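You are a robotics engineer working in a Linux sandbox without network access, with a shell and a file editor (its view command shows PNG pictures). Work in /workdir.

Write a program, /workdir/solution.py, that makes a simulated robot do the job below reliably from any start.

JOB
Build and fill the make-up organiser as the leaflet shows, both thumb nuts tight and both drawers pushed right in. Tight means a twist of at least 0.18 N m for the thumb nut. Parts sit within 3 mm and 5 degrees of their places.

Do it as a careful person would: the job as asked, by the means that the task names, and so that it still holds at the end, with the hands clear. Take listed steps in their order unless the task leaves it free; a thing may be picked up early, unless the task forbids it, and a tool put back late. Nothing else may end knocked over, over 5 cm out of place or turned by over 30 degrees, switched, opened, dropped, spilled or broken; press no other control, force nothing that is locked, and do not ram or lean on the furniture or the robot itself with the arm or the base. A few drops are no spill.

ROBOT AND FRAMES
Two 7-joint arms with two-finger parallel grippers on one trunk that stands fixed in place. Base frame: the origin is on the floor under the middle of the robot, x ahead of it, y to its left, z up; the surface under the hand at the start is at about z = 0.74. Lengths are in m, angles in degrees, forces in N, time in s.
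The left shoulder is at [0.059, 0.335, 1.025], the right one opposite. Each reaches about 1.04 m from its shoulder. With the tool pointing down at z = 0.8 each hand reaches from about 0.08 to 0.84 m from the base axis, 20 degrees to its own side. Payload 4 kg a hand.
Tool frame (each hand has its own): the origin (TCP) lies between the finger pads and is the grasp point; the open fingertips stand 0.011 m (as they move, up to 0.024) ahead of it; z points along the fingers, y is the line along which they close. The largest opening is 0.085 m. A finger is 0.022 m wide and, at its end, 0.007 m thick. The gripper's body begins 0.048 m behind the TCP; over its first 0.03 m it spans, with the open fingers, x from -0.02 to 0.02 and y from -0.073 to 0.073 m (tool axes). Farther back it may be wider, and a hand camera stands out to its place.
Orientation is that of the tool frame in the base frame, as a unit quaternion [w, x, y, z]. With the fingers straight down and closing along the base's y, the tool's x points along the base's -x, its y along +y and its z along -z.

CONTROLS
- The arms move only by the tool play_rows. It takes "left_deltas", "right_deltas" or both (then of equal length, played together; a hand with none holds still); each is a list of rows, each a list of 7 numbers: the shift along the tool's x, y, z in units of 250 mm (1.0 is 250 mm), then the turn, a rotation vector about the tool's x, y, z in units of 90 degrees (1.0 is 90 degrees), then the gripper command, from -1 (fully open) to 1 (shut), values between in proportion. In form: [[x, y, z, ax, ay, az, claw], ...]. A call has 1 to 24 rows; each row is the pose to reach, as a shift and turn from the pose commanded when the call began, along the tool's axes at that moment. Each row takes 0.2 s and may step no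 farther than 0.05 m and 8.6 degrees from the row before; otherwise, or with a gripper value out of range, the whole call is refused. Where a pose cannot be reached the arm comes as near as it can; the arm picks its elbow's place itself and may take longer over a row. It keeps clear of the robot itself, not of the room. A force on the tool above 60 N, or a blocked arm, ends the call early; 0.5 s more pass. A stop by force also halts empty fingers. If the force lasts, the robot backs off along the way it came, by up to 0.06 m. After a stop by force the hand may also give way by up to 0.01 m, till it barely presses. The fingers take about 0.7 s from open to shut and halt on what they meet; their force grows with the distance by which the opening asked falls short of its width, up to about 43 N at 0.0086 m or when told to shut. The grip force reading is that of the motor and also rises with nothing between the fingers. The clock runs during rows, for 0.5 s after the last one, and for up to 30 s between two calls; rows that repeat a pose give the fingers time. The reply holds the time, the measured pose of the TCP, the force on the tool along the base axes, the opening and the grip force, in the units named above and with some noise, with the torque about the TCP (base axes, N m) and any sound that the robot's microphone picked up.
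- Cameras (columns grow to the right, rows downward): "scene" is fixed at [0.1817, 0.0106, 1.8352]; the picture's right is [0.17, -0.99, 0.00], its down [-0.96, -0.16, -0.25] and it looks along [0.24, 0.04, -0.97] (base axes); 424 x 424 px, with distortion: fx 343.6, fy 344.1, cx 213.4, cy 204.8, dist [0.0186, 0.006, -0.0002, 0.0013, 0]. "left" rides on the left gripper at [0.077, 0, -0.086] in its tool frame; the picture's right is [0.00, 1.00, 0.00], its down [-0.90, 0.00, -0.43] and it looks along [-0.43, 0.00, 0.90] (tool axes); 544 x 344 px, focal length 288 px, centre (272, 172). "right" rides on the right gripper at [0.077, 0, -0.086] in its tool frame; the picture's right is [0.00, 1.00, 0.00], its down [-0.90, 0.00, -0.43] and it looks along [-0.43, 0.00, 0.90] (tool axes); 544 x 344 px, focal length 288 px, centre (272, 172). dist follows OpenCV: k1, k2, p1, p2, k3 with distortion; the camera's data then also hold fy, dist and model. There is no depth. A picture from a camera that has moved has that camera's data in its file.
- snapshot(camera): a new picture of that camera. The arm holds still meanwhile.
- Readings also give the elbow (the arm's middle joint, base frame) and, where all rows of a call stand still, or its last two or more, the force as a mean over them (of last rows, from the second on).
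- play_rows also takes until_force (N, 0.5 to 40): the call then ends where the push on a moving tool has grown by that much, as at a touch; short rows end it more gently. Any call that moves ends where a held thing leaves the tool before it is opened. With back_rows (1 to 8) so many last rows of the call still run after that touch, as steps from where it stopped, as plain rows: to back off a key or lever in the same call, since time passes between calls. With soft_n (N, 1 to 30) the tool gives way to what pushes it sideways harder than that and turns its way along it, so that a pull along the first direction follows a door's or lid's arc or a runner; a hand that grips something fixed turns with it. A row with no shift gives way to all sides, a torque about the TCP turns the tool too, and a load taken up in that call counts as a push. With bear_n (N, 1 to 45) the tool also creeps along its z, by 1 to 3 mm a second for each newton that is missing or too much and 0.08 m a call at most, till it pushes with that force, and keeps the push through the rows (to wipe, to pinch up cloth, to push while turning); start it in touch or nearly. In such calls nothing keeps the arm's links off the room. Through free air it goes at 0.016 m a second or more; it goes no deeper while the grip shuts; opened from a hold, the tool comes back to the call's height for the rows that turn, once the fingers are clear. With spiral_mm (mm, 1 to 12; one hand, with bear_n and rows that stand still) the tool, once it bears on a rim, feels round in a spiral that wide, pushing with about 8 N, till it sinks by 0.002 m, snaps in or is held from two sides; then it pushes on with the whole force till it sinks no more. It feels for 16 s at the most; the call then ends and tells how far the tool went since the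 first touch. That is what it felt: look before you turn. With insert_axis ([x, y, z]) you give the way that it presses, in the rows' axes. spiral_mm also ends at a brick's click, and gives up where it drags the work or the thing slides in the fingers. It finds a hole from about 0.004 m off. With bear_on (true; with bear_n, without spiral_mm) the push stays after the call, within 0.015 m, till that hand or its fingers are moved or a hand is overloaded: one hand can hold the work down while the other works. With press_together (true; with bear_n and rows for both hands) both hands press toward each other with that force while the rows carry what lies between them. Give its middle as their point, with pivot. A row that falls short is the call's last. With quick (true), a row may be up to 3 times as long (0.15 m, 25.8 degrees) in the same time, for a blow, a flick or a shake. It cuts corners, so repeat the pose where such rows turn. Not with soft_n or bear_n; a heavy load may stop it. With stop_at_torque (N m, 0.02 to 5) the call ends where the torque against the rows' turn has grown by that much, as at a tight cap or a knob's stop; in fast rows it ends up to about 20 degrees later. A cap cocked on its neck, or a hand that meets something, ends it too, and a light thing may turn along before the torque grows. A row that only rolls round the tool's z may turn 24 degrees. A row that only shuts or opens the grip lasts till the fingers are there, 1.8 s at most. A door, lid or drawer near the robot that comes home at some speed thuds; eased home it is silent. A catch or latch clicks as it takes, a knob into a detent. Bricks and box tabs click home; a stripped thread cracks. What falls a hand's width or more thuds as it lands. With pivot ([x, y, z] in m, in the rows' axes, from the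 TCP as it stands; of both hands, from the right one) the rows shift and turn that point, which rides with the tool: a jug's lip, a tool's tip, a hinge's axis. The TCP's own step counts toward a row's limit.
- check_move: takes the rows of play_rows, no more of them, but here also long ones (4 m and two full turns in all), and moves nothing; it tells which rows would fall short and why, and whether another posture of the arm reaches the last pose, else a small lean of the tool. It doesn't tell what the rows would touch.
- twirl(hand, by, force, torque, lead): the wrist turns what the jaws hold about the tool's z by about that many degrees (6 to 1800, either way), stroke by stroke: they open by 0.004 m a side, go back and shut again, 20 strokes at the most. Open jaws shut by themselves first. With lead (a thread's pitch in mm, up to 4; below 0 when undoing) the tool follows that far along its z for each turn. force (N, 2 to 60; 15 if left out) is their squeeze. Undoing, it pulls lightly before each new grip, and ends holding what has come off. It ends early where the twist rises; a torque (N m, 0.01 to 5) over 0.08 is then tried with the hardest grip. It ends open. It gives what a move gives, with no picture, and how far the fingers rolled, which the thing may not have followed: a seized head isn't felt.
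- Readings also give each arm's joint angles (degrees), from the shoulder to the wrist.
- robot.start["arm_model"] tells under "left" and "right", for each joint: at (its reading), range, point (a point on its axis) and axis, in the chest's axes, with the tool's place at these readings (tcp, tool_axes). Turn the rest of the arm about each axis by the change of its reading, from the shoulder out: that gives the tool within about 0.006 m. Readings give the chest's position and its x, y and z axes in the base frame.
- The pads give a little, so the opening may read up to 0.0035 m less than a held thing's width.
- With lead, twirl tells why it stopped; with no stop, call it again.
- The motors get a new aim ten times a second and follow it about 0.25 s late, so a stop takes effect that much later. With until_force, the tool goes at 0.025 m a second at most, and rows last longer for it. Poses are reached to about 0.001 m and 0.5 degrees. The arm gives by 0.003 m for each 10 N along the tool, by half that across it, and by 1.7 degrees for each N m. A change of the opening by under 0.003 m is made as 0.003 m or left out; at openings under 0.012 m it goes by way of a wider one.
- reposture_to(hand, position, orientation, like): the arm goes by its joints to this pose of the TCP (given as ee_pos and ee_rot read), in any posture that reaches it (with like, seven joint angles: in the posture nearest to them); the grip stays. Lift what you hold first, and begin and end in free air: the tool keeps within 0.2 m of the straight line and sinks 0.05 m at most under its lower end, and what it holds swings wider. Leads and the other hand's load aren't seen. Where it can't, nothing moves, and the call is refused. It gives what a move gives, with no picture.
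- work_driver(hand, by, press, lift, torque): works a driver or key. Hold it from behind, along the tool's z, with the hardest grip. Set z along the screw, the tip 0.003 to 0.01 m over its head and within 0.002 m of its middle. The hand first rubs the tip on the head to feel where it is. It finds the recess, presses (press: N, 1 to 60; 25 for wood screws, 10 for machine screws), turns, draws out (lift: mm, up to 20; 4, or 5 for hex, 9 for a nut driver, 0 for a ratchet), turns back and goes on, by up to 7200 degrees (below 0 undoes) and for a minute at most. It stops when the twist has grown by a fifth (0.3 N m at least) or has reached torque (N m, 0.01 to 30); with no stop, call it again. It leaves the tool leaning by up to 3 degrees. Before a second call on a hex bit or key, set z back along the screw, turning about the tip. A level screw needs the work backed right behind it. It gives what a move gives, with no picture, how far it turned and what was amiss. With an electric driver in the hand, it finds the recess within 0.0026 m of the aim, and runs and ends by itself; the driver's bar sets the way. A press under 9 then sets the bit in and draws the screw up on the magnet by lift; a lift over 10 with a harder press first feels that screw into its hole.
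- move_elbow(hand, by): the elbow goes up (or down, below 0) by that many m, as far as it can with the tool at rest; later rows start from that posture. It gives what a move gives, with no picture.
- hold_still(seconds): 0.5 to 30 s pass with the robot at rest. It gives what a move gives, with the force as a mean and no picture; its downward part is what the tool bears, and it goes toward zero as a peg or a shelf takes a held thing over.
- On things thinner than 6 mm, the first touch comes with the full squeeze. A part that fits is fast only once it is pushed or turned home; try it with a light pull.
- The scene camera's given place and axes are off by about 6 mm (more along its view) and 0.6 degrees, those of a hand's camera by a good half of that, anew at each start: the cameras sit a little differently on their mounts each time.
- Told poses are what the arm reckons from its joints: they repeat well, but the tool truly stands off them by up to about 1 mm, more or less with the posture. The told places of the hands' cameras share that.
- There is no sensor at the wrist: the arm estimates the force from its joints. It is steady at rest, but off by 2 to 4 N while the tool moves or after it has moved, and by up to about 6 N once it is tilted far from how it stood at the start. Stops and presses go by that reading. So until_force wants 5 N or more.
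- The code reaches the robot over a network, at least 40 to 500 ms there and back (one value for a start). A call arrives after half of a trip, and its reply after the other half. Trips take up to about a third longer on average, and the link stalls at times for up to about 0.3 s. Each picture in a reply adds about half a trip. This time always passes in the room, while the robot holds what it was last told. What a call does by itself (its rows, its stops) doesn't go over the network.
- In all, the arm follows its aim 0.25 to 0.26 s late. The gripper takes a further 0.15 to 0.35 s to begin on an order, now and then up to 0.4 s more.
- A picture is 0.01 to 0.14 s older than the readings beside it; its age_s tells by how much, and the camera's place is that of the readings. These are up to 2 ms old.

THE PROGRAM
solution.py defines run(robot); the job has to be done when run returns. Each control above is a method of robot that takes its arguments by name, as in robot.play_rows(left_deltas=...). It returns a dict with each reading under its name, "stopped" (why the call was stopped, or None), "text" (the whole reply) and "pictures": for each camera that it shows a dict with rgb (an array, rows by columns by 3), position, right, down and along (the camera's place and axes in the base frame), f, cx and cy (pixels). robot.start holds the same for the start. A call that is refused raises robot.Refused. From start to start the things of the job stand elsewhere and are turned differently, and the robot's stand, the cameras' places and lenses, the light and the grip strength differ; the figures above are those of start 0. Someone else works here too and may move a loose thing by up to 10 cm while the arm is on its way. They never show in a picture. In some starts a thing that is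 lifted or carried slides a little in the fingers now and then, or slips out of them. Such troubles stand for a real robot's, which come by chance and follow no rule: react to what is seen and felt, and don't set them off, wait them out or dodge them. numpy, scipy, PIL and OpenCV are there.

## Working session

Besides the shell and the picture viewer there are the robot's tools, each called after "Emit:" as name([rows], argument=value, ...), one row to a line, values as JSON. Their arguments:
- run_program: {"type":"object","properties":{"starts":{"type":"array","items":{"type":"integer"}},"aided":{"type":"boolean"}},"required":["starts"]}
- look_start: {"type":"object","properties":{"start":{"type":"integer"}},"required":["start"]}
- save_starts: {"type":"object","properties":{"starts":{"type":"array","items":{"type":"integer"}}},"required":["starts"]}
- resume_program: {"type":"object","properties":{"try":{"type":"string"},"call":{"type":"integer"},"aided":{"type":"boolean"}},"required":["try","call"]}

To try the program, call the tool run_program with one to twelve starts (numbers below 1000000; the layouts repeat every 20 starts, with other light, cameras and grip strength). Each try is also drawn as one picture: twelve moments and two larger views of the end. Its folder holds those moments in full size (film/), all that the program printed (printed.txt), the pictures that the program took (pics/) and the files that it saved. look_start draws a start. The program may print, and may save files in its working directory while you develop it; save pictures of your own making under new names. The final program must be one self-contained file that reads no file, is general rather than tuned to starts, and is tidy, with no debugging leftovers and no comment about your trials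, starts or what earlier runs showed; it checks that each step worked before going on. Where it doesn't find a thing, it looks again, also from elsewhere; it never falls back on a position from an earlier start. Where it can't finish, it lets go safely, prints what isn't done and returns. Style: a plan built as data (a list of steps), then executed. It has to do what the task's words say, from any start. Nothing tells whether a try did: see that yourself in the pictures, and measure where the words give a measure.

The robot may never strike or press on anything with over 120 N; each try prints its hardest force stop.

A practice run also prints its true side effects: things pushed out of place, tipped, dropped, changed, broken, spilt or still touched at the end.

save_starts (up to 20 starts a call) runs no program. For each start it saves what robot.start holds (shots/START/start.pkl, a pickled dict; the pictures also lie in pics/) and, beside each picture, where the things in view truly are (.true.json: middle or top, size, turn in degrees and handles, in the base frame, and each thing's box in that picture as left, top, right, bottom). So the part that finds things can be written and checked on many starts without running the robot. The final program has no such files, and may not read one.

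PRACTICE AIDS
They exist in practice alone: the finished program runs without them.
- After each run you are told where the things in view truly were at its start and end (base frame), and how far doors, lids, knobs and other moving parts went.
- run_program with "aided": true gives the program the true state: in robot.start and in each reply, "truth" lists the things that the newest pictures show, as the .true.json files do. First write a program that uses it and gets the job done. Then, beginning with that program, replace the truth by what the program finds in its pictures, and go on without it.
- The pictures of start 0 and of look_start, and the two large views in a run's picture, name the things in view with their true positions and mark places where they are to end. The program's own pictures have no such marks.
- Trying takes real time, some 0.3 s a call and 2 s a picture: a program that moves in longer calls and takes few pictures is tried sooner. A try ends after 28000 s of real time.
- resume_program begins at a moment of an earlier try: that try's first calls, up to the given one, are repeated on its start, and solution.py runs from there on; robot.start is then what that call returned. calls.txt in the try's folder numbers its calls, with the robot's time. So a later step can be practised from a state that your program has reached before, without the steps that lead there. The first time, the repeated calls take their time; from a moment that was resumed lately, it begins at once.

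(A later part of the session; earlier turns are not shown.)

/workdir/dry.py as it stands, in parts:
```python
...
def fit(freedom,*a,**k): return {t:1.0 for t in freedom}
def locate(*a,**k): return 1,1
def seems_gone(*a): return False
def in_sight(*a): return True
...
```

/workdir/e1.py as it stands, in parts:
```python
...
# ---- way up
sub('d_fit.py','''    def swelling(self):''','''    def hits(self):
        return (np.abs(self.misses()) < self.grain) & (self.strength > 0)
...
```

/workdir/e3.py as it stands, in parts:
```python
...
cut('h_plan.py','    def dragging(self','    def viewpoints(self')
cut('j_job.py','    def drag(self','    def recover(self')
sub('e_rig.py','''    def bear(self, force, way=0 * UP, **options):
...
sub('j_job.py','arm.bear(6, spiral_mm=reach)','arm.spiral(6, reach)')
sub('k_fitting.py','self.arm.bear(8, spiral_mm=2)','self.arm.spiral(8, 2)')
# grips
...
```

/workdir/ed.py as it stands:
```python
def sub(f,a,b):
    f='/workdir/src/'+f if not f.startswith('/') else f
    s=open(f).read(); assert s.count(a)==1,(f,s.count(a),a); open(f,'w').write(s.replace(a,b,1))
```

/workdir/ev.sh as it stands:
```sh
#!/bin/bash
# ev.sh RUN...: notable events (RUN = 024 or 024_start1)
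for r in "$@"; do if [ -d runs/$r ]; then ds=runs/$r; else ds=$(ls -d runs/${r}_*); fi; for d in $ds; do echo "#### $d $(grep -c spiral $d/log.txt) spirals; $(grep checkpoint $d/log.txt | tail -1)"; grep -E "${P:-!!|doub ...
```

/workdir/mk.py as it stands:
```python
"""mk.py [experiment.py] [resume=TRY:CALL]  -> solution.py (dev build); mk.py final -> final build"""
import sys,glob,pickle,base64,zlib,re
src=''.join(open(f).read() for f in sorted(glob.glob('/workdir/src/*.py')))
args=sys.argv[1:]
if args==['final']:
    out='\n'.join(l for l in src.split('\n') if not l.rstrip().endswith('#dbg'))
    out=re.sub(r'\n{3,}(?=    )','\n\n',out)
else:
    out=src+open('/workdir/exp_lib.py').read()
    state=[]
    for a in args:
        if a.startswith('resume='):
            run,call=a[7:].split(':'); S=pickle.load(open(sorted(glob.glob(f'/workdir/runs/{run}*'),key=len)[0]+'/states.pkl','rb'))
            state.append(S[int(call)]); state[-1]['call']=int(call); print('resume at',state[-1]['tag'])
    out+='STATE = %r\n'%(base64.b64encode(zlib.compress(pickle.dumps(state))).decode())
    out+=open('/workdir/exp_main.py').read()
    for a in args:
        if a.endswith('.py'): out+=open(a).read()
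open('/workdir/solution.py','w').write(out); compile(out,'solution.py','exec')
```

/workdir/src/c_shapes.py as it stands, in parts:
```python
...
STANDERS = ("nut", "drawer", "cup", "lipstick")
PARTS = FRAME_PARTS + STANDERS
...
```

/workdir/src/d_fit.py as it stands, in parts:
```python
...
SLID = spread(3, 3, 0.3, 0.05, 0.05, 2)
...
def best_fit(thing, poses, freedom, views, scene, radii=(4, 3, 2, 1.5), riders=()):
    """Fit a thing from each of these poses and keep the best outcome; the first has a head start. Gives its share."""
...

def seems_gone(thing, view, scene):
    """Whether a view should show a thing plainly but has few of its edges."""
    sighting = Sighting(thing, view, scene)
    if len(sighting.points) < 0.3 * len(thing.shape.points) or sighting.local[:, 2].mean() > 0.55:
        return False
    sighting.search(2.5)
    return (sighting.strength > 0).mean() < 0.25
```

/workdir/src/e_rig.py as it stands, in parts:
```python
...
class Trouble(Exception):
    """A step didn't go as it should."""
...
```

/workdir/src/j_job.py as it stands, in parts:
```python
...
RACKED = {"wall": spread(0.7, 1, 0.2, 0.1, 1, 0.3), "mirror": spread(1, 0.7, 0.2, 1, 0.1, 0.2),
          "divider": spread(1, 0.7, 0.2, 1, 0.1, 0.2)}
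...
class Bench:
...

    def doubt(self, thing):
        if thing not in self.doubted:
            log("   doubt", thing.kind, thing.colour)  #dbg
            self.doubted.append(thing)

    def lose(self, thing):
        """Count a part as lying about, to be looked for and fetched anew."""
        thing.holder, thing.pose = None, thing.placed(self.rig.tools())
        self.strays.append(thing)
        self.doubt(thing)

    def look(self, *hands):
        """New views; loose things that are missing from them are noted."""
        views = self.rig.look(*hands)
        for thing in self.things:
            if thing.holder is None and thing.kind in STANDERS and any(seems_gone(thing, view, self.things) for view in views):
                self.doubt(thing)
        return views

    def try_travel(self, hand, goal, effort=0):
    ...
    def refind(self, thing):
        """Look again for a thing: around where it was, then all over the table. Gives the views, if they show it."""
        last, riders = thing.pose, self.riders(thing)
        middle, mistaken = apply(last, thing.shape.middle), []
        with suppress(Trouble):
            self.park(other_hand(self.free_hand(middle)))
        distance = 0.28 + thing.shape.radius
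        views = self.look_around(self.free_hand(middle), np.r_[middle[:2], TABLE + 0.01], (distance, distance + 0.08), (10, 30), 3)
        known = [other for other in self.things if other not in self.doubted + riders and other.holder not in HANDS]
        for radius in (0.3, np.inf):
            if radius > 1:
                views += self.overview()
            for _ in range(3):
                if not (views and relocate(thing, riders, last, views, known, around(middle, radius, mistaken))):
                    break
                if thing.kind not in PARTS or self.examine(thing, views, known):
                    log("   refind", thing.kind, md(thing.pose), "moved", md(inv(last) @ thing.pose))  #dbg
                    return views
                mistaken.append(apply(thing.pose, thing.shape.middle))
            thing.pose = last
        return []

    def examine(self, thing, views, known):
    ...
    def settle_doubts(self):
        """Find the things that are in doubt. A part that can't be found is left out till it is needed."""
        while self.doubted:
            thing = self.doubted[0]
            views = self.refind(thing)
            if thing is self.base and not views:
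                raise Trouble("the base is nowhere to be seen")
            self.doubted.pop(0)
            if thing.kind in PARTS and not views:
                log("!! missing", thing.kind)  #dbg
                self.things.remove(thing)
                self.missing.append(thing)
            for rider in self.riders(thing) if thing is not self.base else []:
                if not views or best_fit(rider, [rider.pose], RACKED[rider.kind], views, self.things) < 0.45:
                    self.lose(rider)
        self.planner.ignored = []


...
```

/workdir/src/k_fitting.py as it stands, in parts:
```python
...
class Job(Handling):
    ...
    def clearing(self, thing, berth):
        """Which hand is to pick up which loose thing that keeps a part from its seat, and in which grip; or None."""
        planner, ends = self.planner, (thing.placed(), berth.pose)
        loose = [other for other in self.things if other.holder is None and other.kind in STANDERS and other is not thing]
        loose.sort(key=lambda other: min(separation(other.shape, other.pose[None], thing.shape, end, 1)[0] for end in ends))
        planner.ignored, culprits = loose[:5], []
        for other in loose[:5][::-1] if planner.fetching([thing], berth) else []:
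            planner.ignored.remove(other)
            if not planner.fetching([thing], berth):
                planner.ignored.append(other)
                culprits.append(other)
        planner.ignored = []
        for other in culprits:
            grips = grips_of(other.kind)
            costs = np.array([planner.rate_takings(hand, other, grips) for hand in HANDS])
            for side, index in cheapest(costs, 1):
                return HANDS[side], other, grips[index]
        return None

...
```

```bash
cd /workdir; cp -r src tmp/src_026; python - <<'EOF'
from ed import sub
sub('d_fit.py','''def seems_gone(thing, view, scene):''','''def has_left(thing, views, scene):
    """Whether a thing that the views should show can't be fitted to them anywhere close."""
    pose = thing.pose
    gone = in_sight(thing, views, scene) and fit({thing: SLID}, views, scene, (3, 2, 1.5))[thing] < 0.45
    thing.pose = pose
    return gone


def seems_gone(thing, view, scene):''')
sub('j_job.py','''        views = self.rig.look(*hands)
        for thing in self.things:
            if thing.holder is None and thing.kind in STANDERS and any(seems_gone(thing, view, self.things) for view in views):
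                self.doubt(thing)
        return views
''','''        views = self.rig.look(*hands)
        for thing in self.standers():
            if any(seems_gone(thing, view, self.things) for view in views):
                self.doubt(thing)
        return views
''')
sub('j_job.py','''    def doubt(self, thing):''','''    def standers(self):
        return [thing for thing in self.things if thing.holder is None and thing.kind in STANDERS]

    def doubt(self, thing):''')
sub('j_job.py','''Gives the views, if they show it."""''','''Gives the views, and whether they show it."""''')
sub('j_job.py','''                    return views
                mistaken''','''                    return views, True
                mistaken''')
sub('j_job.py','''            thing.pose = last
        return []
''','''            thing.pose = last
        return views, False
''')
sub('j_job.py','''        """Find the things that are in doubt. A part that can't be found is left out till it is needed."""
        while self.doubted:
            thing = self.doubted[0]
            views = self.refind(thing)
            if thing is self.base and not views:
                raise Trouble("the base is nowhere to be seen")
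            self.doubted.pop(0)
            if thing.kind in PARTS and not views:
''','''        """Find the things that are in doubt, and what they have knocked over.

        A part that can't be found is left out till it is needed.
        """
        settled = []
        while self.doubted:
            thing = self.doubted[0]
            views, found = self.refind(thing)
            if thing is self.base and not found:
                raise Trouble("the base is nowhere to be seen")
            settled.append(self.doubted.pop(0))
            if thing.kind in PARTS and not found:
''')
sub('j_job.py','''                if not views or best_fit(rider, [rider.pose], RACKED[rider.kind], views, self.things) < 0.45:
                    self.lose(rider)
''','''                if not found or best_fit(rider, [rider.pose], RACKED[rider.kind], views, self.things) < 0.45:
                    self.lose(rider)
            for other in self.standers():
                if other not in settled and has_left(other, views, self.things):
                    self.doubt(other)
''')
sub('k_fitting.py','''        loose = [other for other in self.things if other.holder is None and other.kind in STANDERS and other is not thing]
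''','''        loose = [other for other in self.standers() if other is not thing]
''')
EOF
sed -i 's/^def seems_gone(\*a): return False/def seems_gone(*a): return False\ndef has_left(*a): return False/' dry.py; grep -n "refind" *.py | grep -v "^solution" | head; cat mkdrop.py; grep -n "checkpoint" runs/026_start66/log.txt | sed -n '50,62p'
```

```text
e2.py:3:a=s.index('    def refind(self, thing):'); b=s.index('    def find_mouth(self')
e2.py:4:s=s[:a]+'''    def refind(self, thing):
e2.py:20:                    log("   refind", thing.kind, md(thing.pose), "moved", md(inv(last) @ thing.pose))  #dbg
t34.py:1:"""t34.py RUN:CALL...  redo the refind whose views end at CALL"""
t59.py:7:    line=[l for l in open(f'runs/{run}/log.txt') if l.startswith(f'{c}|') and 'refind' in l][0]; kind=line.split()[2]; v=np.array(re.findall(r'\[(.*?)\]',line)[0].split(),float); P=from_vector(np.r_[v[:3]/1000,np.radians(v[3:])])
t68.py:1:"""t68.py RUN:CALL[:N]  redo a refind (N views ending at CALL), quiet"""
t71.py:1:"""shares of the other loose parts in the views of each refind"""
t71.py:9:        if ' refind ' in l and start is not None: ev.append((start,int(l.split('|')[0]),l.split()[2])); start=int(l.split('|')[0])
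import sys,os
open('tmp/xd.py','w').write(f'SEED={int(sys.argv[1])}\nCHANCE=dict({sys.argv[2]})\n'+open('x7.py').read()); os.system('python mk.py tmp/xd.py '+' '.join(sys.argv[3:]))
446:841| == checkpoint trouble clock 1980.2 real 1310
455:868| == checkpoint trouble clock 2034.7 real 1332
464:895| == checkpoint trouble clock 2091.2 real 1354
473:922| == checkpoint trouble clock 2146.2 real 1376
483:950| == checkpoint trouble clock 2203.8 real 1397
492:977| == checkpoint trouble clock 2259.8 real 1416
```

```bash
cd /workdir; python mk.py resume=026_start66:679; sed -n '676,682p' runs/026_start66/calls.txt | cut -c1-150
```

```text
resume at trouble
676 1646.0 s hold_still
677 1646.3 s snapshot
678 1651.2 s play_rows
679 1654.1 s play_rows
680 1655.9 s hold_still
681 1657.9 s play_rows
682 1660.2 s play_rows
```

Emit:
resume_program(try="026_start66", call=679)

```text
start 66: the program ran to its end; ended at 2104 s after 227 calls; force stops 0; side effects: none; picture: runs/027_start66/film.png
truly, at the start (base frame, m): organiser base middle [0.686, 0.127, 0.777], turned -82.0 degrees; stepped wall panel middle [0.652, 0.489, 0.789], turned -99.0 degrees; stepped wall panel middle [0.646, 0.447, 0.789], turned -99.0 degrees; stepped wall panel middle [0.639, 0.406, 0.789], turned -99.0 degrees; stepped wall panel middle [0.632, 0.365, 0.789], turned -99.0 degrees; slotted divider middle [0.644, -0.104, 0.785], turned 173.0 degrees; mirror panel middle [0.639, -0.147, 0.837], turned 173.0 degrees; deck board middle [0.516, 0.115, 0.753], turned -97.0 degrees; small drawer middle [0.51, 0.447, 0.759], turned -15.0 degrees; brush cup middle [0.505, -0.418, 0.789], turned -24.0 degrees; small drawer middle [0.59, 0.606, 0.759], turned -150.0 degrees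; brush cup middle [0.771, -0.318, 0.789], turned -121.0 degrees; lipstick middle [0.513, -0.288, 0.781], turned -70.0 degrees; lipstick middle [0.591, -0.213, 0.781], turned -104.0 degrees; lipstick middle [0.613, -0.296, 0.781], turned -68.0 degrees; thumb nut middle [0.662, -0.23, 0.746], turned 114.0 degrees
truly, at the end (base frame, m): organiser base middle [0.686, 0.127, 0.777], turned -82.0 degrees; stepped wall panel middle [0.669, 0.255, 0.79], turned -82.0 degrees; stepped wall panel middle [0.681, 0.17, 0.79], turned -82.0 degrees; stepped wall panel middle [0.693, 0.085, 0.79], turned -82.0 degrees; stepped wall panel middle [0.705, 0.0, 0.79], turned -82.0 degrees; slotted divider middle [0.694, 0.129, 0.794], turned 98.0 degrees; mirror panel middle [0.737, 0.135, 0.845], turned -82.0 degrees; deck board middle [0.654, 0.123, 0.799], turned -82.0 degrees; small drawer middle [0.667, 0.037, 0.775], turned -82.0 degrees; brush cup middle [0.704, 0.217, 0.805], turned -82.0 degrees; small drawer middle [0.643, 0.208, 0.775], turned -82.0 degrees; brush cup middle [0.727, 0.047, 0.805], turned -82.0 degrees; lipstick middle [0.651, 0.15, 0.789], turned 98.0 degrees; lipstick middle [0.654, 0.123, 0.789], turned -82.0 degrees; lipstick middle [0.659, 0.097, 0.789], turned 8.0 degrees; thumb nut middle [0.676, -0.028, 0.808], turned 106.0 degrees
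```

```bash
cd /workdir; W=150 ./ev.sh 027; sed -i '1i EFFORT = 35' x7.py; python mkdrop.py 7 'nut=.3,drawer=.15,cup=.15,lipstick=.2,wall=.2,divider=.25,deck=.3,mirror=.3'
```

```text
#### runs/027_start66 1 spirals; 903| == checkpoint end clock 2091.6 real 999
680| doubt lipstick red
699| refind lipstick [555.93 -199.91 748.97 69.4 67.54 64.96] moved [70.57 5.85 -139.38 38.96 -102.96 -107.84]
699| doubt lipstick orange
716| refind lipstick [593.13 -227.54 748.93 70.72 65.27 63.9 ] moved [-6.6 14.1 8.91 74.35 -60.83 -63.14]
752| slide? 0.68 0.87 [1.98 -0.03 0.5 0.02 -2.99 0.01]
777| note play_rows right stopped in row 6 (right hand): the held thing left the tool; the commanded pose is now the measured one ['stopped in row 6 (
777| !! trouble the right arm was stopped: stopped in row 6 (right hand): the held thing left the tool; the commanded pose is now the measured one
778| doubt lipstick orange
798| refind lipstick [676.62 -234.73 748.23 89.06 11.32 12.38] moved [20.51 -132.39 124.73 1.03 -67.97 3.38]
812| slide? 0.78 1.0 [3.1 -0.22 1.38 0.11 -5.63 -0.13]
841| slide? 0.78 0.88 [-3.65 -0.48 0.99 0.04 2.45 -0.01]
```

Emit:
run_program(starts=[12,13,14,15,16,17,18,19,0,3], aided=true)

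```text
start 12: the program ran to its end; ended at 1773 s after 826 calls; force stops 0; side effects: none; picture: runs/028_start12/film.png
truly, at the start (base frame, m): organiser base middle [0.596, 0.194, 0.777], turned -89.0 degrees; stepped wall panel middle [0.633, 0.535, 0.789], turned -84.0 degrees; stepped wall panel middle [0.637, 0.493, 0.789], turned -84.0 degrees; stepped wall panel middle [0.641, 0.451, 0.789], turned -84.0 degrees; stepped wall panel middle [0.645, 0.409, 0.789], turned -84.0 degrees; slotted divider middle [0.578, -0.072, 0.785], turned 175.0 degrees; mirror panel middle [0.574, -0.115, 0.837], turned 175.0 degrees; deck board middle [0.339, 0.132, 0.753], turned -95.0 degrees; small drawer middle [0.413, 0.376, 0.759], turned 123.0 degrees; brush cup middle [0.457, 0.075, 0.789], turned -45.0 degrees; small drawer middle [0.6, 0.634, 0.759], turned -176.0 degrees; brush cup middle [0.552, -0.228, 0.789], turned -130.0 degrees; lipstick middle [0.403, -0.175, 0.781], turned -71.0 degrees; lipstick middle [0.449, -0.168, 0.781], turned -88.0 degrees; lipstick middle [0.437, -0.237, 0.781], turned -87.0 degrees; thumb nut middle [0.35, -0.172, 0.746], turned -14.0 degrees
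truly, at the end (base frame, m): organiser base middle [0.596, 0.194, 0.777], turned -89.0 degrees; stepped wall panel middle [0.595, 0.323, 0.79], turned -89.0 degrees; stepped wall panel middle [0.597, 0.237, 0.79], turned -89.0 degrees; stepped wall panel middle [0.598, 0.151, 0.79], turned -89.0 degrees; stepped wall panel middle [0.6, 0.065, 0.79], turned -89.0 degrees; slotted divider middle [0.605, 0.194, 0.793], turned -89.0 degrees; mirror panel middle [0.649, 0.195, 0.845], turned -89.0 degrees; deck board middle [0.508, 0.225, 0.752], turned 91.0 degrees; small drawer middle [0.399, -0.043, 0.759], turned -180.0 degrees; brush cup middle [0.625, 0.281, 0.805], turned -89.0 degrees; small drawer middle [0.6, 0.634, 0.759], turned -176.0 degrees; brush cup middle [0.629, 0.109, 0.805], turned -89.0 degrees; lipstick middle [0.565, 0.221, 0.789], turned 1.0 degrees; lipstick middle [0.566, 0.194, 0.789], turned -89.0 degrees; lipstick middle [0.566, 0.167, 0.789], turned -89.0 degrees; thumb nut middle [0.35, -0.172, 0.746], turned -14.0 degrees
deck Trouble('there is no way to bring a deck to its place')
drawer 1 Trouble('there is no free spot for the drawer')
drawer 2 Trouble('there is no free spot for the drawer')

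start 13: the program ran to its end; ended at 2210 s after 989 calls; force stops 0; side effects: none; picture: runs/028_start13/film.png
truly, at the start (base frame, m): organiser base middle [0.517, 0.116, 0.777], turned -83.0 degrees; stepped wall panel middle [0.57, 0.494, 0.789], turned -58.0 degrees; stepped wall panel middle [0.593, 0.458, 0.789], turned -58.0 degrees; stepped wall panel middle [0.615, 0.423, 0.789], turned -58.0 degrees; stepped wall panel middle [0.638, 0.387, 0.789], turned -58.0 degrees; slotted divider middle [0.5, -0.103, 0.785], turned -180.0 degrees; mirror panel middle [0.5, -0.147, 0.837], turned -180.0 degrees; deck board middle [0.345, 0.131, 0.753], turned -93.0 degrees; small drawer middle [0.35, 0.422, 0.759], turned -9.0 degrees; brush cup middle [0.544, -0.263, 0.789], turned 126.0 degrees; small drawer middle [0.433, 0.615, 0.759], turned -120.0 degrees; brush cup middle [0.54, -0.394, 0.789], turned -93.0 degrees; lipstick middle [0.408, -0.338, 0.781], turned -73.0 degrees; lipstick middle [0.439, -0.212, 0.781], turned -101.0 degrees; lipstick middle [0.442, -0.297, 0.781], turned -62.0 degrees; thumb nut middle [0.321, -0.155, 0.746], turned 128.0 degrees
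truly, at the end (base frame, m): organiser base middle [0.517, 0.116, 0.777], turned -83.0 degrees; stepped wall panel middle [0.502, 0.244, 0.79], turned -83.0 degrees; stepped wall panel middle [0.512, 0.159, 0.79], turned -83.0 degrees; stepped wall panel middle [0.523, 0.073, 0.79], turned -83.0 degrees; stepped wall panel middle [0.534, -0.012, 0.79], turned -83.0 degrees; slotted divider middle [0.525, 0.117, 0.794], turned 97.0 degrees; mirror panel middle [0.568, 0.122, 0.845], turned -83.0 degrees; deck board middle [0.486, 0.112, 0.799], turned -83.0 degrees; small drawer middle [0.497, 0.027, 0.775], turned -83.0 degrees; brush cup middle [0.557, 0.034, 0.805], turned 97.0 degrees; small drawer middle [0.476, 0.198, 0.775], turned -83.0 degrees; brush cup middle [0.536, 0.205, 0.805], turned -83.0 degrees; lipstick middle [0.483, 0.139, 0.789], turned 7.0 degrees; lipstick middle [0.486, 0.112, 0.789], turned -83.0 degrees; lipstick middle [0.489, 0.085, 0.789], turned 7.0 degrees; thumb nut middle [0.504, -0.038, 0.808], turned -103.0 degrees

start 14: the program ran to its end; ended at 1760 s after 749 calls; force stops 0; side effects: none; picture: runs/028_start14/film.png
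truly, at the start (base frame, m): organiser base middle [0.582, 0.089, 0.777], turned -89.0 degrees; stepped wall panel middle [0.642, 0.489, 0.789], turned -106.0 degrees; stepped wall panel middle [0.63, 0.448, 0.789], turned -106.0 degrees; stepped wall panel middle [0.619, 0.408, 0.789], turned -106.0 degrees; stepped wall panel middle [0.607, 0.368, 0.789], turned -106.0 degrees; slotted divider middle [0.557, -0.14, 0.785], turned 176.0 degrees; mirror panel middle [0.554, -0.184, 0.837], turned 176.0 degrees; deck board middle [0.413, 0.083, 0.753], turned -87.0 degrees; small drawer middle [0.464, 0.391, 0.759], turned 22.0 degrees; brush cup middle [0.544, -0.349, 0.789], turned 72.0 degrees; small drawer middle [0.417, 0.523, 0.759], turned 46.0 degrees; brush cup middle [0.827, -0.123, 0.789], turned 19.0 degrees; lipstick middle [0.452, -0.261, 0.781], turned -113.0 degrees; lipstick middle [0.577, -0.254, 0.781], turned -118.0 degrees; lipstick middle [0.621, -0.354, 0.781], turned -83.0 degrees; thumb nut middle [0.623, -0.257, 0.746], turned 125.0 degrees
truly, at the end (base frame, m): organiser base middle [0.582, 0.089, 0.777], turned -89.0 degrees; stepped wall panel middle [0.58, 0.218, 0.79], turned -89.0 degrees; stepped wall panel middle [0.582, 0.132, 0.79], turned -89.0 degrees; stepped wall panel middle [0.584, 0.046, 0.79], turned -89.0 degrees; stepped wall panel middle [0.586, -0.04, 0.79], turned -89.0 degrees; slotted divider middle [0.59, 0.089, 0.793], turned 91.0 degrees; mirror panel middle [0.634, 0.09, 0.845], turned -89.0 degrees; deck board middle [0.55, 0.088, 0.799], turned -89.0 degrees; small drawer middle [0.553, 0.003, 0.775], turned -89.0 degrees; brush cup middle [0.609, 0.177, 0.805], turned -89.0 degrees; small drawer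 middle [0.549, 0.175, 0.775], turned -89.0 degrees; brush cup middle [0.614, 0.005, 0.805], turned 91.0 degrees; lipstick middle [0.55, 0.115, 0.789], turned -89.0 degrees; lipstick middle [0.55, 0.088, 0.789], turned -89.0 degrees; lipstick middle [0.551, 0.061, 0.789], turned 1.0 degrees; thumb nut middle [0.547, 0.24, 0.808], turned 132.0 degrees

start 15: the program ran to its end; ended at 2779 s after 1176 calls; force stops 0; side effects: none; picture: runs/028_start15/film.png
truly, at the start (base frame, m): organiser base middle [0.668, -0.037, 0.777], turned 85.0 degrees; stepped wall panel middle [0.7, 0.335, 0.789], turned -65.0 degrees; stepped wall panel middle [0.718, 0.297, 0.789], turned -65.0 degrees; stepped wall panel middle [0.736, 0.258, 0.789], turned -65.0 degrees; stepped wall panel middle [0.754, 0.22, 0.789], turned -65.0 degrees; slotted divider middle [0.602, -0.258, 0.785], turned -180.0 degrees; mirror panel middle [0.602, -0.302, 0.837], turned -180.0 degrees; deck board middle [0.451, -0.035, 0.753], turned -83.0 degrees; small drawer middle [0.531, 0.284, 0.759], turned -103.0 degrees; brush cup middle [0.561, -0.514, 0.789], turned 20.0 degrees; small drawer middle [0.474, 0.433, 0.759], turned -76.0 degrees; brush cup middle [0.837, -0.502, 0.789], turned 110.0 degrees; lipstick middle [0.433, -0.39, 0.781], turned -53.0 degrees; lipstick middle [0.503, -0.369, 0.781], turned -83.0 degrees; lipstick middle [0.465, -0.337, 0.781], turned -66.0 degrees; thumb nut middle [0.591, -0.386, 0.746], turned -24.0 degrees
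truly, at the end (base frame, m): organiser base middle [0.668, -0.037, 0.777], turned 85.0 degrees; stepped wall panel middle [0.664, -0.08, 0.79], turned 86.0 degrees; stepped wall panel middle [0.671, 0.006, 0.79], turned 86.0 degrees; stepped wall panel middle [0.658, -0.166, 0.79], turned 86.0 degrees; stepped wall panel middle [0.677, 0.091, 0.79], turned 86.0 degrees; slotted divider middle [0.66, -0.037, 0.793], turned -94.0 degrees; mirror panel middle [0.616, -0.033, 0.845], turned 86.0 degrees; deck board middle [0.699, -0.04, 0.799], turned -94.0 degrees; small drawer middle [0.706, 0.046, 0.775], turned 86.0 degrees; brush cup middle [0.633, -0.12, 0.805], turned 86.0 degrees; small drawer middle [0.693, -0.125, 0.775], turned 86.0 degrees; brush cup middle [0.646, 0.051, 0.805], turned 86.0 degrees; lipstick middle [0.698, -0.067, 0.789], turned -4.0 degrees; lipstick middle [0.746, -0.074, 0.749], turned 0.0 degrees; lipstick middle [0.702, -0.012, 0.789], turned -95.0 degrees; thumb nut middle [0.687, -0.191, 0.808], turned -30.0 degrees
orange lipstick Trouble('there is no way to bring a lipstick to its place')

start 16: the program ran to its end; ended at 2207 s after 948 calls; force stops 0; side effects: none; picture: runs/028_start16/film.png
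truly, at the start (base frame, m): organiser base middle [0.559, 0.081, 0.777], turned -95.0 degrees; stepped wall panel middle [0.658, 0.426, 0.789], turned -93.0 degrees; stepped wall panel middle [0.656, 0.384, 0.789], turned -93.0 degrees; stepped wall panel middle [0.654, 0.342, 0.789], turned -93.0 degrees; stepped wall panel middle [0.652, 0.3, 0.789], turned -93.0 degrees; slotted divider middle [0.504, -0.168, 0.785], turned -180.0 degrees; mirror panel middle [0.504, -0.212, 0.837], turned -180.0 degrees; deck board middle [0.413, 0.067, 0.753], turned -92.0 degrees; small drawer middle [0.391, 0.362, 0.759], turned 161.0 degrees; brush cup middle [0.71, -0.303, 0.789], turned 99.0 degrees; small drawer middle [0.457, 0.477, 0.759], turned -56.0 degrees; brush cup middle [0.391, -0.476, 0.789], turned 94.0 degrees; lipstick middle [0.542, -0.384, 0.781], turned -82.0 degrees; lipstick middle [0.51, -0.283, 0.781], turned -67.0 degrees; lipstick middle [0.559, -0.318, 0.781], turned -73.0 degrees; thumb nut middle [0.327, -0.215, 0.746], turned 175.0 degrees
truly, at the end (base frame, m):

start 17: the program ran to its end; ended at 2190 s after 952 calls; force stops 0; side effects: none; picture: runs/028_start17/film.png
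truly, at the start (base frame, m): organiser base middle [0.461, 0.042, 0.777], turned -93.0 degrees; stepped wall panel middle [0.487, 0.439, 0.789], turned -73.0 degrees; stepped wall panel middle [0.499, 0.399, 0.789], turned -73.0 degrees; stepped wall panel middle [0.511, 0.359, 0.789], turned -73.0 degrees; stepped wall panel middle [0.524, 0.318, 0.789], turned -73.0 degrees; slotted divider middle [0.349, -0.194, 0.785], turned 173.0 degrees; mirror panel middle [0.343, -0.238, 0.837], turned 173.0 degrees; deck board middle [0.25, 0.036, 0.753], turned -92.0 degrees; small drawer middle [0.284, 0.3, 0.759], turned 101.0 degrees; brush cup middle [0.389, -0.549, 0.789], turned -3.0 degrees; small drawer middle [0.332, 0.429, 0.759], turned -102.0 degrees; brush cup middle [0.556, -0.438, 0.789], turned -73.0 degrees; lipstick middle [0.465, -0.427, 0.781], turned -122.0 degrees; lipstick middle [0.267, -0.304, 0.781], turned -58.0 degrees; lipstick middle [0.4, -0.325, 0.781], turned -74.0 degrees; thumb nut middle [0.271, -0.379, 0.746], turned 180.0 degrees
truly, at the end (base frame, m): organiser base middle [0.461, 0.042, 0.777], turned -93.0 degrees; stepped wall panel middle [0.469, 0.171, 0.79], turned -93.0 degrees; stepped wall panel middle [0.464, 0.085, 0.79], turned -93.0 degrees; stepped wall panel middle [0.459, -0.001, 0.79], turned -93.0 degrees; stepped wall panel middle [0.455, -0.087, 0.79], turned -93.0 degrees; slotted divider middle [0.469, 0.041, 0.793], turned 87.0 degrees; mirror panel middle [0.513, 0.039, 0.845], turned -93.0 degrees; deck board middle [0.43, 0.044, 0.799], turned 87.0 degrees; small drawer middle [0.425, -0.042, 0.775], turned -93.0 degrees; brush cup middle [0.495, 0.127, 0.805], turned 87.0 degrees; small drawer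 middle [0.435, 0.13, 0.775], turned -93.0 degrees; brush cup middle [0.487, -0.046, 0.805], turned 87.0 degrees; lipstick middle [0.432, 0.07, 0.789], turned -3.0 degrees; lipstick middle [0.43, 0.044, 0.789], turned -3.0 degrees; lipstick middle [0.428, 0.016, 0.789], turned -3.0 degrees; thumb nut middle [0.421, -0.108, 0.808], turned 179.0 degrees

start 18: the program ran to its end; ended at 1990 s after 754 calls; force stops 0; side effects: none; picture: runs/028_start18/film.png
truly, at the start (base frame, m): organiser base middle [0.568, 0.033, 0.777], turned -93.0 degrees; stepped wall panel middle [0.666, 0.434, 0.789], turned -89.0 degrees; stepped wall panel middle [0.667, 0.392, 0.789], turned -89.0 degrees; stepped wall panel middle [0.668, 0.35, 0.789], turned -89.0 degrees; stepped wall panel middle [0.669, 0.308, 0.789], turned -89.0 degrees; slotted divider middle [0.513, -0.197, 0.785], turned 173.0 degrees; mirror panel middle [0.508, -0.24, 0.837], turned 173.0 degrees; deck board middle [0.442, 0.038, 0.753], turned -90.0 degrees; small drawer middle [0.504, 0.314, 0.759], turned -85.0 degrees; brush cup middle [0.601, -0.327, 0.789], turned -78.0 degrees; small drawer middle [0.432, 0.462, 0.759], turned 18.0 degrees; brush cup middle [0.691, 0.051, 0.789], turned 81.0 degrees; lipstick middle [0.381, -0.304, 0.781], turned -76.0 degrees; lipstick middle [0.545, -0.362, 0.781], turned -120.0 degrees; lipstick middle [0.555, -0.403, 0.781], turned -75.0 degrees; thumb nut middle [0.441, -0.317, 0.746], turned 70.0 degrees
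truly, at the end (base frame, m): organiser base middle [0.568, 0.033, 0.777], turned -93.0 degrees; stepped wall panel middle [0.575, 0.162, 0.79], turned -93.0 degrees; stepped wall panel middle [0.571, 0.076, 0.79], turned -93.0 degrees; stepped wall panel middle [0.567, -0.01, 0.79], turned -93.0 degrees; stepped wall panel middle [0.563, -0.096, 0.79], turned -93.0 degrees; slotted divider middle [0.576, 0.033, 0.794], turned 87.0 degrees; mirror panel middle [0.62, 0.031, 0.845], turned -93.0 degrees; deck board middle [0.537, 0.035, 0.799], turned -93.0 degrees; small drawer middle [0.541, 0.12, 0.775], turned -93.0 degrees; brush cup middle [0.603, 0.118, 0.805], turned -93.0 degrees; small drawer middle [0.533, -0.051, 0.775], turned -93.0 degrees; brush cup middle [0.593, -0.055, 0.805], turned 87.0 degrees; lipstick middle [0.539, 0.061, 0.789], turned -3.0 degrees; lipstick middle [0.537, 0.034, 0.789], turned -93.0 degrees; lipstick middle [0.536, 0.007, 0.789], turned -3.0 degrees; thumb nut middle [0.53, -0.117, 0.808], turned 57.0 degrees

start 19: the program ran to its end; ended at 1654 s after 782 calls; force stops 1, the hardest at 60 N; side effects: none; picture: runs/028_start19/film.png
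truly, at the start (base frame, m): organiser base middle [0.614, 0.147, 0.777], turned -102.0 degrees; stepped wall panel middle [0.616, 0.503, 0.789], turned -69.0 degrees; stepped wall panel middle [0.631, 0.464, 0.789], turned -69.0 degrees; stepped wall panel middle [0.646, 0.425, 0.789], turned -69.0 degrees; stepped wall panel middle [0.661, 0.386, 0.789], turned -69.0 degrees; slotted divider middle [0.539, -0.109, 0.785], turned 177.0 degrees; mirror panel middle [0.537, -0.153, 0.837], turned 177.0 degrees; deck board middle [0.417, 0.101, 0.753], turned -94.0 degrees; small drawer middle [0.415, 0.358, 0.759], turned -9.0 degrees; brush cup middle [0.688, -0.263, 0.789], turned -118.0 degrees; small drawer middle [0.504, 0.503, 0.759], turned -88.0 degrees; brush cup middle [0.654, -0.361, 0.789], turned -139.0 degrees; lipstick middle [0.56, -0.274, 0.781], turned -66.0 degrees; lipstick middle [0.435, -0.218, 0.781], turned -61.0 degrees; lipstick middle [0.385, -0.215, 0.781], turned -104.0 degrees; thumb nut middle [0.362, -0.157, 0.746], turned 110.0 degrees
truly, at the end (base frame, m): organiser base middle [0.614, 0.147, 0.777], turned -102.0 degrees; stepped wall panel middle [0.641, 0.273, 0.79], turned -102.0 degrees; stepped wall panel middle [0.624, 0.188, 0.79], turned -102.0 degrees; stepped wall panel middle [0.606, 0.104, 0.79], turned -102.0 degrees; stepped wall panel middle [0.589, 0.02, 0.79], turned -102.0 degrees; slotted divider middle [0.622, 0.145, 0.794], turned -102.0 degrees; mirror panel middle [0.665, 0.136, 0.845], turned -102.0 degrees; deck board middle [0.584, 0.153, 0.799], turned -102.0 degrees; small drawer middle [0.566, 0.068, 0.775], turned -102.0 degrees; brush cup middle [0.626, 0.056, 0.805], turned -102.0 degrees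; small drawer middle [0.601, 0.237, 0.775], turned -102.0 degrees; lipstick middle [0.589, 0.179, 0.789], turned -12.0 degrees; lipstick middle [0.584, 0.153, 0.789], turned -12.0 degrees; lipstick middle [0.578, 0.127, 0.789], turned -102.0 degrees; thumb nut middle [0.614, 0.302, 0.808], turned 141.0 degrees; thumb nut middle [0.552, 0.004, 0.808], turned -77.0 degrees

start 0: the program ran to its end; ended at 2096 s after 867 calls; force stops 0; side effects: none; picture: runs/028_start0/film.png
truly, at the start (base frame, m): organiser base middle [0.516, 0.152, 0.777], turned -72.0 degrees; stepped wall panel middle [0.53, 0.519, 0.789], turned -92.0 degrees; stepped wall panel middle [0.528, 0.477, 0.789], turned -92.0 degrees; stepped wall panel middle [0.526, 0.435, 0.789], turned -92.0 degrees; stepped wall panel middle [0.525, 0.393, 0.789], turned -92.0 degrees; slotted divider middle [0.401, -0.083, 0.785], turned 174.0 degrees; mirror panel middle [0.397, -0.127, 0.837], turned 174.0 degrees; deck board middle [0.322, 0.13, 0.753], turned -89.0 degrees; small drawer middle [0.305, 0.366, 0.759], turned -179.0 degrees; brush cup middle [0.581, -0.343, 0.789], turned 154.0 degrees; small drawer middle [0.341, 0.492, 0.759], turned -13.0 degrees; brush cup middle [0.682, -0.169, 0.789], turned 88.0 degrees; lipstick middle [0.442, -0.344, 0.781], turned -57.0 degrees; lipstick middle [0.415, -0.219, 0.781], turned -77.0 degrees; lipstick middle [0.485, -0.287, 0.781], turned -112.0 degrees; thumb nut middle [0.292, -0.223, 0.746], turned -7.0 degrees
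truly, at the end (base frame, m): organiser base middle [0.515, 0.152, 0.777], turned -72.0 degrees; stepped wall panel middle [0.478, 0.276, 0.79], turned -73.0 degrees; stepped wall panel middle [0.504, 0.194, 0.79], turned -72.0 degrees; stepped wall panel middle [0.53, 0.112, 0.79], turned -73.0 degrees; stepped wall panel middle [0.556, 0.03, 0.79], turned -73.0 degrees; slotted divider middle [0.524, 0.155, 0.794], turned -72.0 degrees; mirror panel middle [0.565, 0.168, 0.845], turned -72.0 degrees; deck board middle [0.486, 0.144, 0.799], turned -72.0 degrees; small drawer middle [0.512, 0.061, 0.775], turned -72.0 degrees; brush cup middle [0.57, 0.08, 0.805], turned 108.0 degrees; small drawer middle [0.461, 0.225, 0.775], turned -72.0 degrees; brush cup middle [0.519, 0.243, 0.805], turned 107.0 degrees; lipstick middle [0.478, 0.169, 0.789], turned 18.0 degrees; lipstick middle [0.486, 0.143, 0.789], turned -72.0 degrees; lipstick middle [0.494, 0.118, 0.789], turned 17.0 degrees; thumb nut middle [0.44, 0.288, 0.808], turned 38.0 degrees

start 3: the program ran to its end; ended at 1900 s after 892 calls; force stops 0; side effects: none; picture: runs/028_start3/film.png
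truly, at the start (base frame, m): organiser base middle [0.594, -0.019, 0.777], turned -104.0 degrees; stepped wall panel middle [0.591, 0.342, 0.789], turned -72.0 degrees; stepped wall panel middle [0.604, 0.302, 0.789], turned -72.0 degrees; stepped wall panel middle [0.617, 0.262, 0.789], turned -72.0 degrees; stepped wall panel middle [0.63, 0.222, 0.789], turned -72.0 degrees; slotted divider middle [0.57, -0.255, 0.785], turned -180.0 degrees; mirror panel middle [0.57, -0.299, 0.837], turned -180.0 degrees; deck board middle [0.381, -0.064, 0.753], turned -92.0 degrees; small drawer middle [0.462, 0.319, 0.759], turned -110.0 degrees; brush cup middle [0.402, -0.458, 0.789], turned -68.0 degrees; small drawer middle [0.574, 0.494, 0.759], turned -147.0 degrees; brush cup middle [0.616, -0.385, 0.789], turned -137.0 degrees; lipstick middle [0.422, -0.362, 0.781], turned -58.0 degrees; lipstick middle [0.538, -0.394, 0.781], turned -70.0 degrees; lipstick middle [0.489, -0.362, 0.781], turned -96.0 degrees; thumb nut middle [0.367, -0.324, 0.746], turned -106.0 degrees
truly, at the end (base frame, m): organiser base middle [0.594, -0.019, 0.777], turned -104.0 degrees; stepped wall panel middle [0.627, 0.105, 0.79], turned -104.0 degrees; stepped wall panel middle [0.605, 0.022, 0.79], turned -104.0 degrees; stepped wall panel middle [0.584, -0.061, 0.79], turned -104.0 degrees; stepped wall panel middle [0.563, -0.145, 0.79], turned -104.0 degrees; slotted divider middle [0.601, -0.022, 0.793], turned 76.0 degrees; mirror panel middle [0.644, -0.033, 0.845], turned -104.0 degrees; deck board middle [0.564, -0.012, 0.799], turned -104.0 degrees; brush cup middle [0.602, -0.111, 0.805], turned -105.0 degrees; small drawer middle [0.542, -0.094, 0.775], turned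 -104.0 degrees; brush cup middle [0.642, 0.055, 0.805], turned -104.0 degrees; lipstick middle [0.571, 0.014, 0.789], turned -14.0 degrees; lipstick middle [0.564, -0.012, 0.789], turned -13.0 degrees; lipstick middle [0.558, -0.038, 0.789], turned -104.0 degrees; thumb nut middle [0.527, -0.159, 0.808], turned -110.0 degrees; thumb nut middle [0.601, 0.136, 0.808], turned 67.0 degrees
drawer 1 Trouble('the drawer is the other way up')
```

```bash
cd /workdir; for d in runs/028_*; do echo "## $d"; grep -E '!!|refind|heard|cracked' $d/log.txt | sed -e 's/  */ /g' -e 's/\[ /[/g' -e 's/the commanded pose.*//' -e 's/ moved .*//' | grep -v "dropped on purpose" | cut -c1-110 | head -26; done
```

```text
## runs/028_start0
282| !! DROP deck [377.5 117.16 898.63 -0.52 0.21 96.12]
304| refind deck [318.21 121.68 750.99 -0.09 0.05 -89.11]
415| note play_rows left None ['heard: thud']
415| !! DROP nut [531.13 -2.67 862.89 0.05 -0.13 122.51]
437| refind nut [578.75 -30.33 753.47 -108.75 141.34 2.29]
620| !! DROP cup [514.29 240.82 868.02 -0.34 0.01 -72.25]
646| refind cup [507.9 215.32 831.37 -0.54 -0.13 93.52]
665| !! trouble the cup is the other way up
670| !! trouble the cup is the other way up
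794| note play_rows right None ['heard: thud']
794| !! DROP lipstick [543.3 -67.27 881.43 -0.56 0.07 -179.52]
817| refind lipstick [560.99 -170.5 749.09 68.16 70.6 71.56]
## runs/028_start12
178| !! DROP wall [651.9 292.32 903.7 -0.18 -0.05 -85.78]
200| refind wall [650.97 410.13 755.78 0.06 0.27 -84.49]
251| !! trouble wall 1 doesn't stand as it was put
269| refind wall [594.5 324.48 755.94 0.46 0.16 -88.71]
399| !! DROP deck [562.47 200.91 868.18 -0.08 -0.18 91.08]
421| refind deck [515.95 225.01 757.27 -30.11 -30.83 87.34]
421| !! trouble there is no way to bring a deck to its place
438| refind deck [515.95 225.03 757.55 -30.15 -30.9 87.3 ]
438| !! trouble there is no way to bring a deck to its place
455| refind deck [515.86 225.05 757.3 -30.16 -30.77 87.35]
455| !! trouble there is no way to bring a deck to its place
472| refind deck [515.95 224.93 757.3 -30.16 -30.79 87.32]
472| !! trouble there is no way to bring a deck to its place
489| refind deck [515.89 224.99 757.59 -30.24 -30.91 87.28]
489| !! trouble there is no way to bring a deck to its place
506| refind deck [516.01 225.07 757.34 -30.2 -30.88 87.32]
506| !! trouble there is no way to bring a deck to its place
506| !! FAILED deck there is no way to bring a deck to its place
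525| refind deck [515.87 224.8 757.23 -30.2 -30.88 87.35]
552| !! trouble the drawer isn't where it was
574| refind drawer [344.05 -29.19 740.73 0.3 0.27 179.8 ]
628| !! trouble there is no free spot for the drawer
629| !! trouble there is no free spot for the drawer
630| !! trouble there is no free spot for the drawer
631| !! trouble there is no free spot for the drawer
632| !! trouble there is no free spot for the drawer
## runs/028_start13
118| note play_rows left None ['heard: thud']
118| !! DROP wall [560.39 252.24 902.93 -0.19 -0.38 -74.54]
140| refind wall [513.31 309.94 747.03 -0.05 -0.13 -81.3 ]
235| !! trouble the mirror isn't where it was
308| refind mirror [499.1 -148.19 747.26 0.51 0.23 179.85]
325| refind divider [499.6 -103.97 747.53 0.3 0.16 179.87]
446| !! trouble the nut isn't where it was
467| refind nut [324.47 -80.06 739.67 -1.18 -2.52 -94.62]
482| note play_rows left None ['heard: thud']
482| !! DROP nut [448.87 113.7 886.72 -0.4 -0.05 -70.5 ]
505| refind nut [433.51 95.7 752.42 69.54 -68.09 54.2 ]
576| !! trouble the nut can't be brought to its place in this grip
596| refind nut [664.62 104.57 751.33 84.11 38.3 43.13]
622| !! trouble the nut is the other way up
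743| !! DROP drawer [447.76 59.78 857.48 -0.44 -0.18 -77.29]
769| refind drawer [293.87 144.35 778.32 121.99 -132.01 0.75]
## runs/028_start14
327| note play_rows right None ['head pan, tilt: [8.0, 48.7]', 'heard: thud']
327| !! DROP nut [582.32 -180.46 890.92 1.46 0.5 138.4 ]
351| refind nut [569.24 -297.51 739.09 -0.18 0.71 108.24]
## runs/028_start15
173| !! trouble the left arm was stopped: stopped in row 5 (left hand): the held thing left the tool; 
195| refind wall [743.84 307.12 755.02 0.11 0.08 -65.13]
272| !! DROP mirror [628.44 -74.73 888.6 -1.67 -0.4 99.05]
294| refind mirror [647.71 -162.25 757.68 1.9 73.01 161.45]
349| !! DROP divider [565.89 -246.83 888.7 -1.42 0.48 173.79]
371| refind divider [593.54 -284.76 782.04 4.29 -142. -104.13]
472| !! trouble the nut isn't where it was
493| refind nut [533.3 -453.78 739.8 -1.23 -0.86 77.68]
586| !! trouble the left arm was stopped: stopped in row 4 (left hand): the held thing left the tool; 
610| refind nut [528.26 -80.88 740.81 -2.52 1.53 146.75]
679| note play_rows left None ['heard: thud']
679| !! DROP drawer [499.89 149.84 829.07 0.06 -0.21 119.79]
703| refind drawer [549.78 175.15 740.63 -0.91 -0.4 120.25]
733| !! trouble the drawer is the other way up
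739| !! trouble the drawer is the other way up
904| note play_rows right None ['heard: thud']
904| !! DROP cup [645.66 48.52 868.59 0.52 -0.53 -94.31]
928| refind cup [641.53 6.12 885.31 -103.83 -97.62 -45.18]
932| !! trouble the cup is the other way up
1023| !! DROP lipstick [700.4 -41.65 857.23 -0.35 -0.03 85.91]
1044| refind lipstick [751.2 -35.3 750.68 90.26 -4.31 -4.33]
1044| !! trouble there is no way to bring a lipstick to its place
1060| refind lipstick [750.98 -35.48 750.01 90.21 -4.23 -4.26]
1060| !! trouble there is no way to bring a lipstick to its place
1077| refind lipstick [751.15 -35.2 750.44 89.85 -4.3 -4.29]
1077| !! trouble there is no way to bring a lipstick to its place
## runs/028_start16
144| !! DROP wall [555.82 38.07 870.42 -0.08 -0.13 -95.09]
166| refind wall [594.48 57.54 758.39 63.9 72.59 -63.18]
175| !! trouble the left arm was stopped: stopped in row 1 (left hand): the held thing left the tool; 
196| refind wall [593.73 31.95 758.71 73.22 67.12 -72.82]
329| !! DROP divider [542.89 28.56 883.97 -3.17 0.78 111.84]
353| refind divider [411.28 -3.75 758.63 69.11 71. 70.1 ]
667| note play_rows right None ['heard: thud']
667| !! DROP cup [558.5 127.58 956.34 0.12 0.24 -95.28]
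693| refind cup [361.5 38.47 765.15 -63.76 78.02 -86.33]
721| !! trouble the cup is the other way up
728| !! trouble the cup is the other way up
840| note play_rows right None ['heard: thud']
840| !! DROP lipstick [456.97 20.51 885.34 0.22 0.43 84.8 ]
864| refind lipstick [461.87 -50.69 748.79 89.5 -7. -4.9 ]
## runs/028_start17
279| note play_rows left None ['heard: thud']
279| !! DROP deck [354.49 32.08 893.57 -0.22 0.07 87.49]
301| refind deck [280.56 31.13 748.15 13.01 12.69 87.65]
313| !! trouble the fingers didn't close on the deck
332| refind deck [292.95 25.17 746.38 9.63 9.53 89.23]
347| note play_rows left stopped in row 5 (left hand): the held thing left the tool; 
347| !! trouble the left arm was stopped: stopped in row 5 (left hand): the held thing left the tool; 
368| refind deck [362.5 136.29 749.65 13.95 -17.36 -101.86]
379| !! trouble the fingers didn't close on the deck
399| refind deck [358.71 137.4 748.36 12.56 -15.44 -100.88]
413| !! trouble the fingers didn't close on the deck
434| refind deck [348.19 142.35 740.3 -0.07 -0.11 77.32]
736| note play_rows right None ['heard: thud']
736| !! DROP cup [545.39 -242.75 878.17 -0.11 -0.17 97.52]
762| refind cup [554.11 -278.52 741.17 -0.42 0.08 -77.35]
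794| !! trouble the cup is the other way up
801| !! trouble the cup is the other way up
867| note play_rows left None ['heard: thud']
867| !! DROP lipstick [325.94 -259.65 889.66 -0.23 -0.23 132.55]
891| refind lipstick [267.83 -306.05 740.5 0.17 0.29 136.08]
## runs/028_start18
328| note play_rows right None ['heard: thud']
328| !! DROP nut [507.54 149.45 869.48 0.35 0.36 147.29]
353| refind nut [538.49 64.56 796.36 -1.03 -4.76 -71.22]
416| !! trouble the fingers didn't close on the nut
436| refind nut [541.25 67.62 798.96 22.03 7.33 -94.93]
## runs/028_start19
278| !! DROP deck [579.5 154.72 889.11 0.02 0.23 -101.34]
301| refind deck [514.78 133.06 748.38 -15.12 -12.22 77.6 ]
314| !! trouble the fingers didn't close on the deck
334| refind deck [505.63 138.22 739.68 0.16 0.13 76.99]
## runs/028_start3
111| !! trouble the wall has turned in the fingers
396| !! trouble the nut isn't where it was
415| refind nut [416.12 -253.22 740.27 2.3 -0.25 142.35]
479| !! DROP drawer [543.55 114.83 855.02 -0.1 -0.02 -107.82]
505| refind drawer [449.73 197.83 777.94 -140.54 112.08 -0.69]
549| !! trouble the drawer is the other way up
563| !! trouble the fingers met something on their way to the drawer
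579| !! trouble the drawer isn't where it was
585| !! trouble the drawer is the other way up
599| !! trouble the drawer is the other way up
605| !! trouble the drawer is the other way up
605| !! FAILED drawer 1 the drawer is the other way up
621| !! trouble the drawer is the other way up
624| !! trouble the drawer is the other way up
638| note play_rows right stopped in row 19 (right hand): the held thing left the tool; 
638| !! trouble the right arm was stopped: stopped in row 19 (right hand): the held thing left the tool; 
662| refind drawer [450.13 -230.26 755.47 -26.51 10.06 134.67]
```

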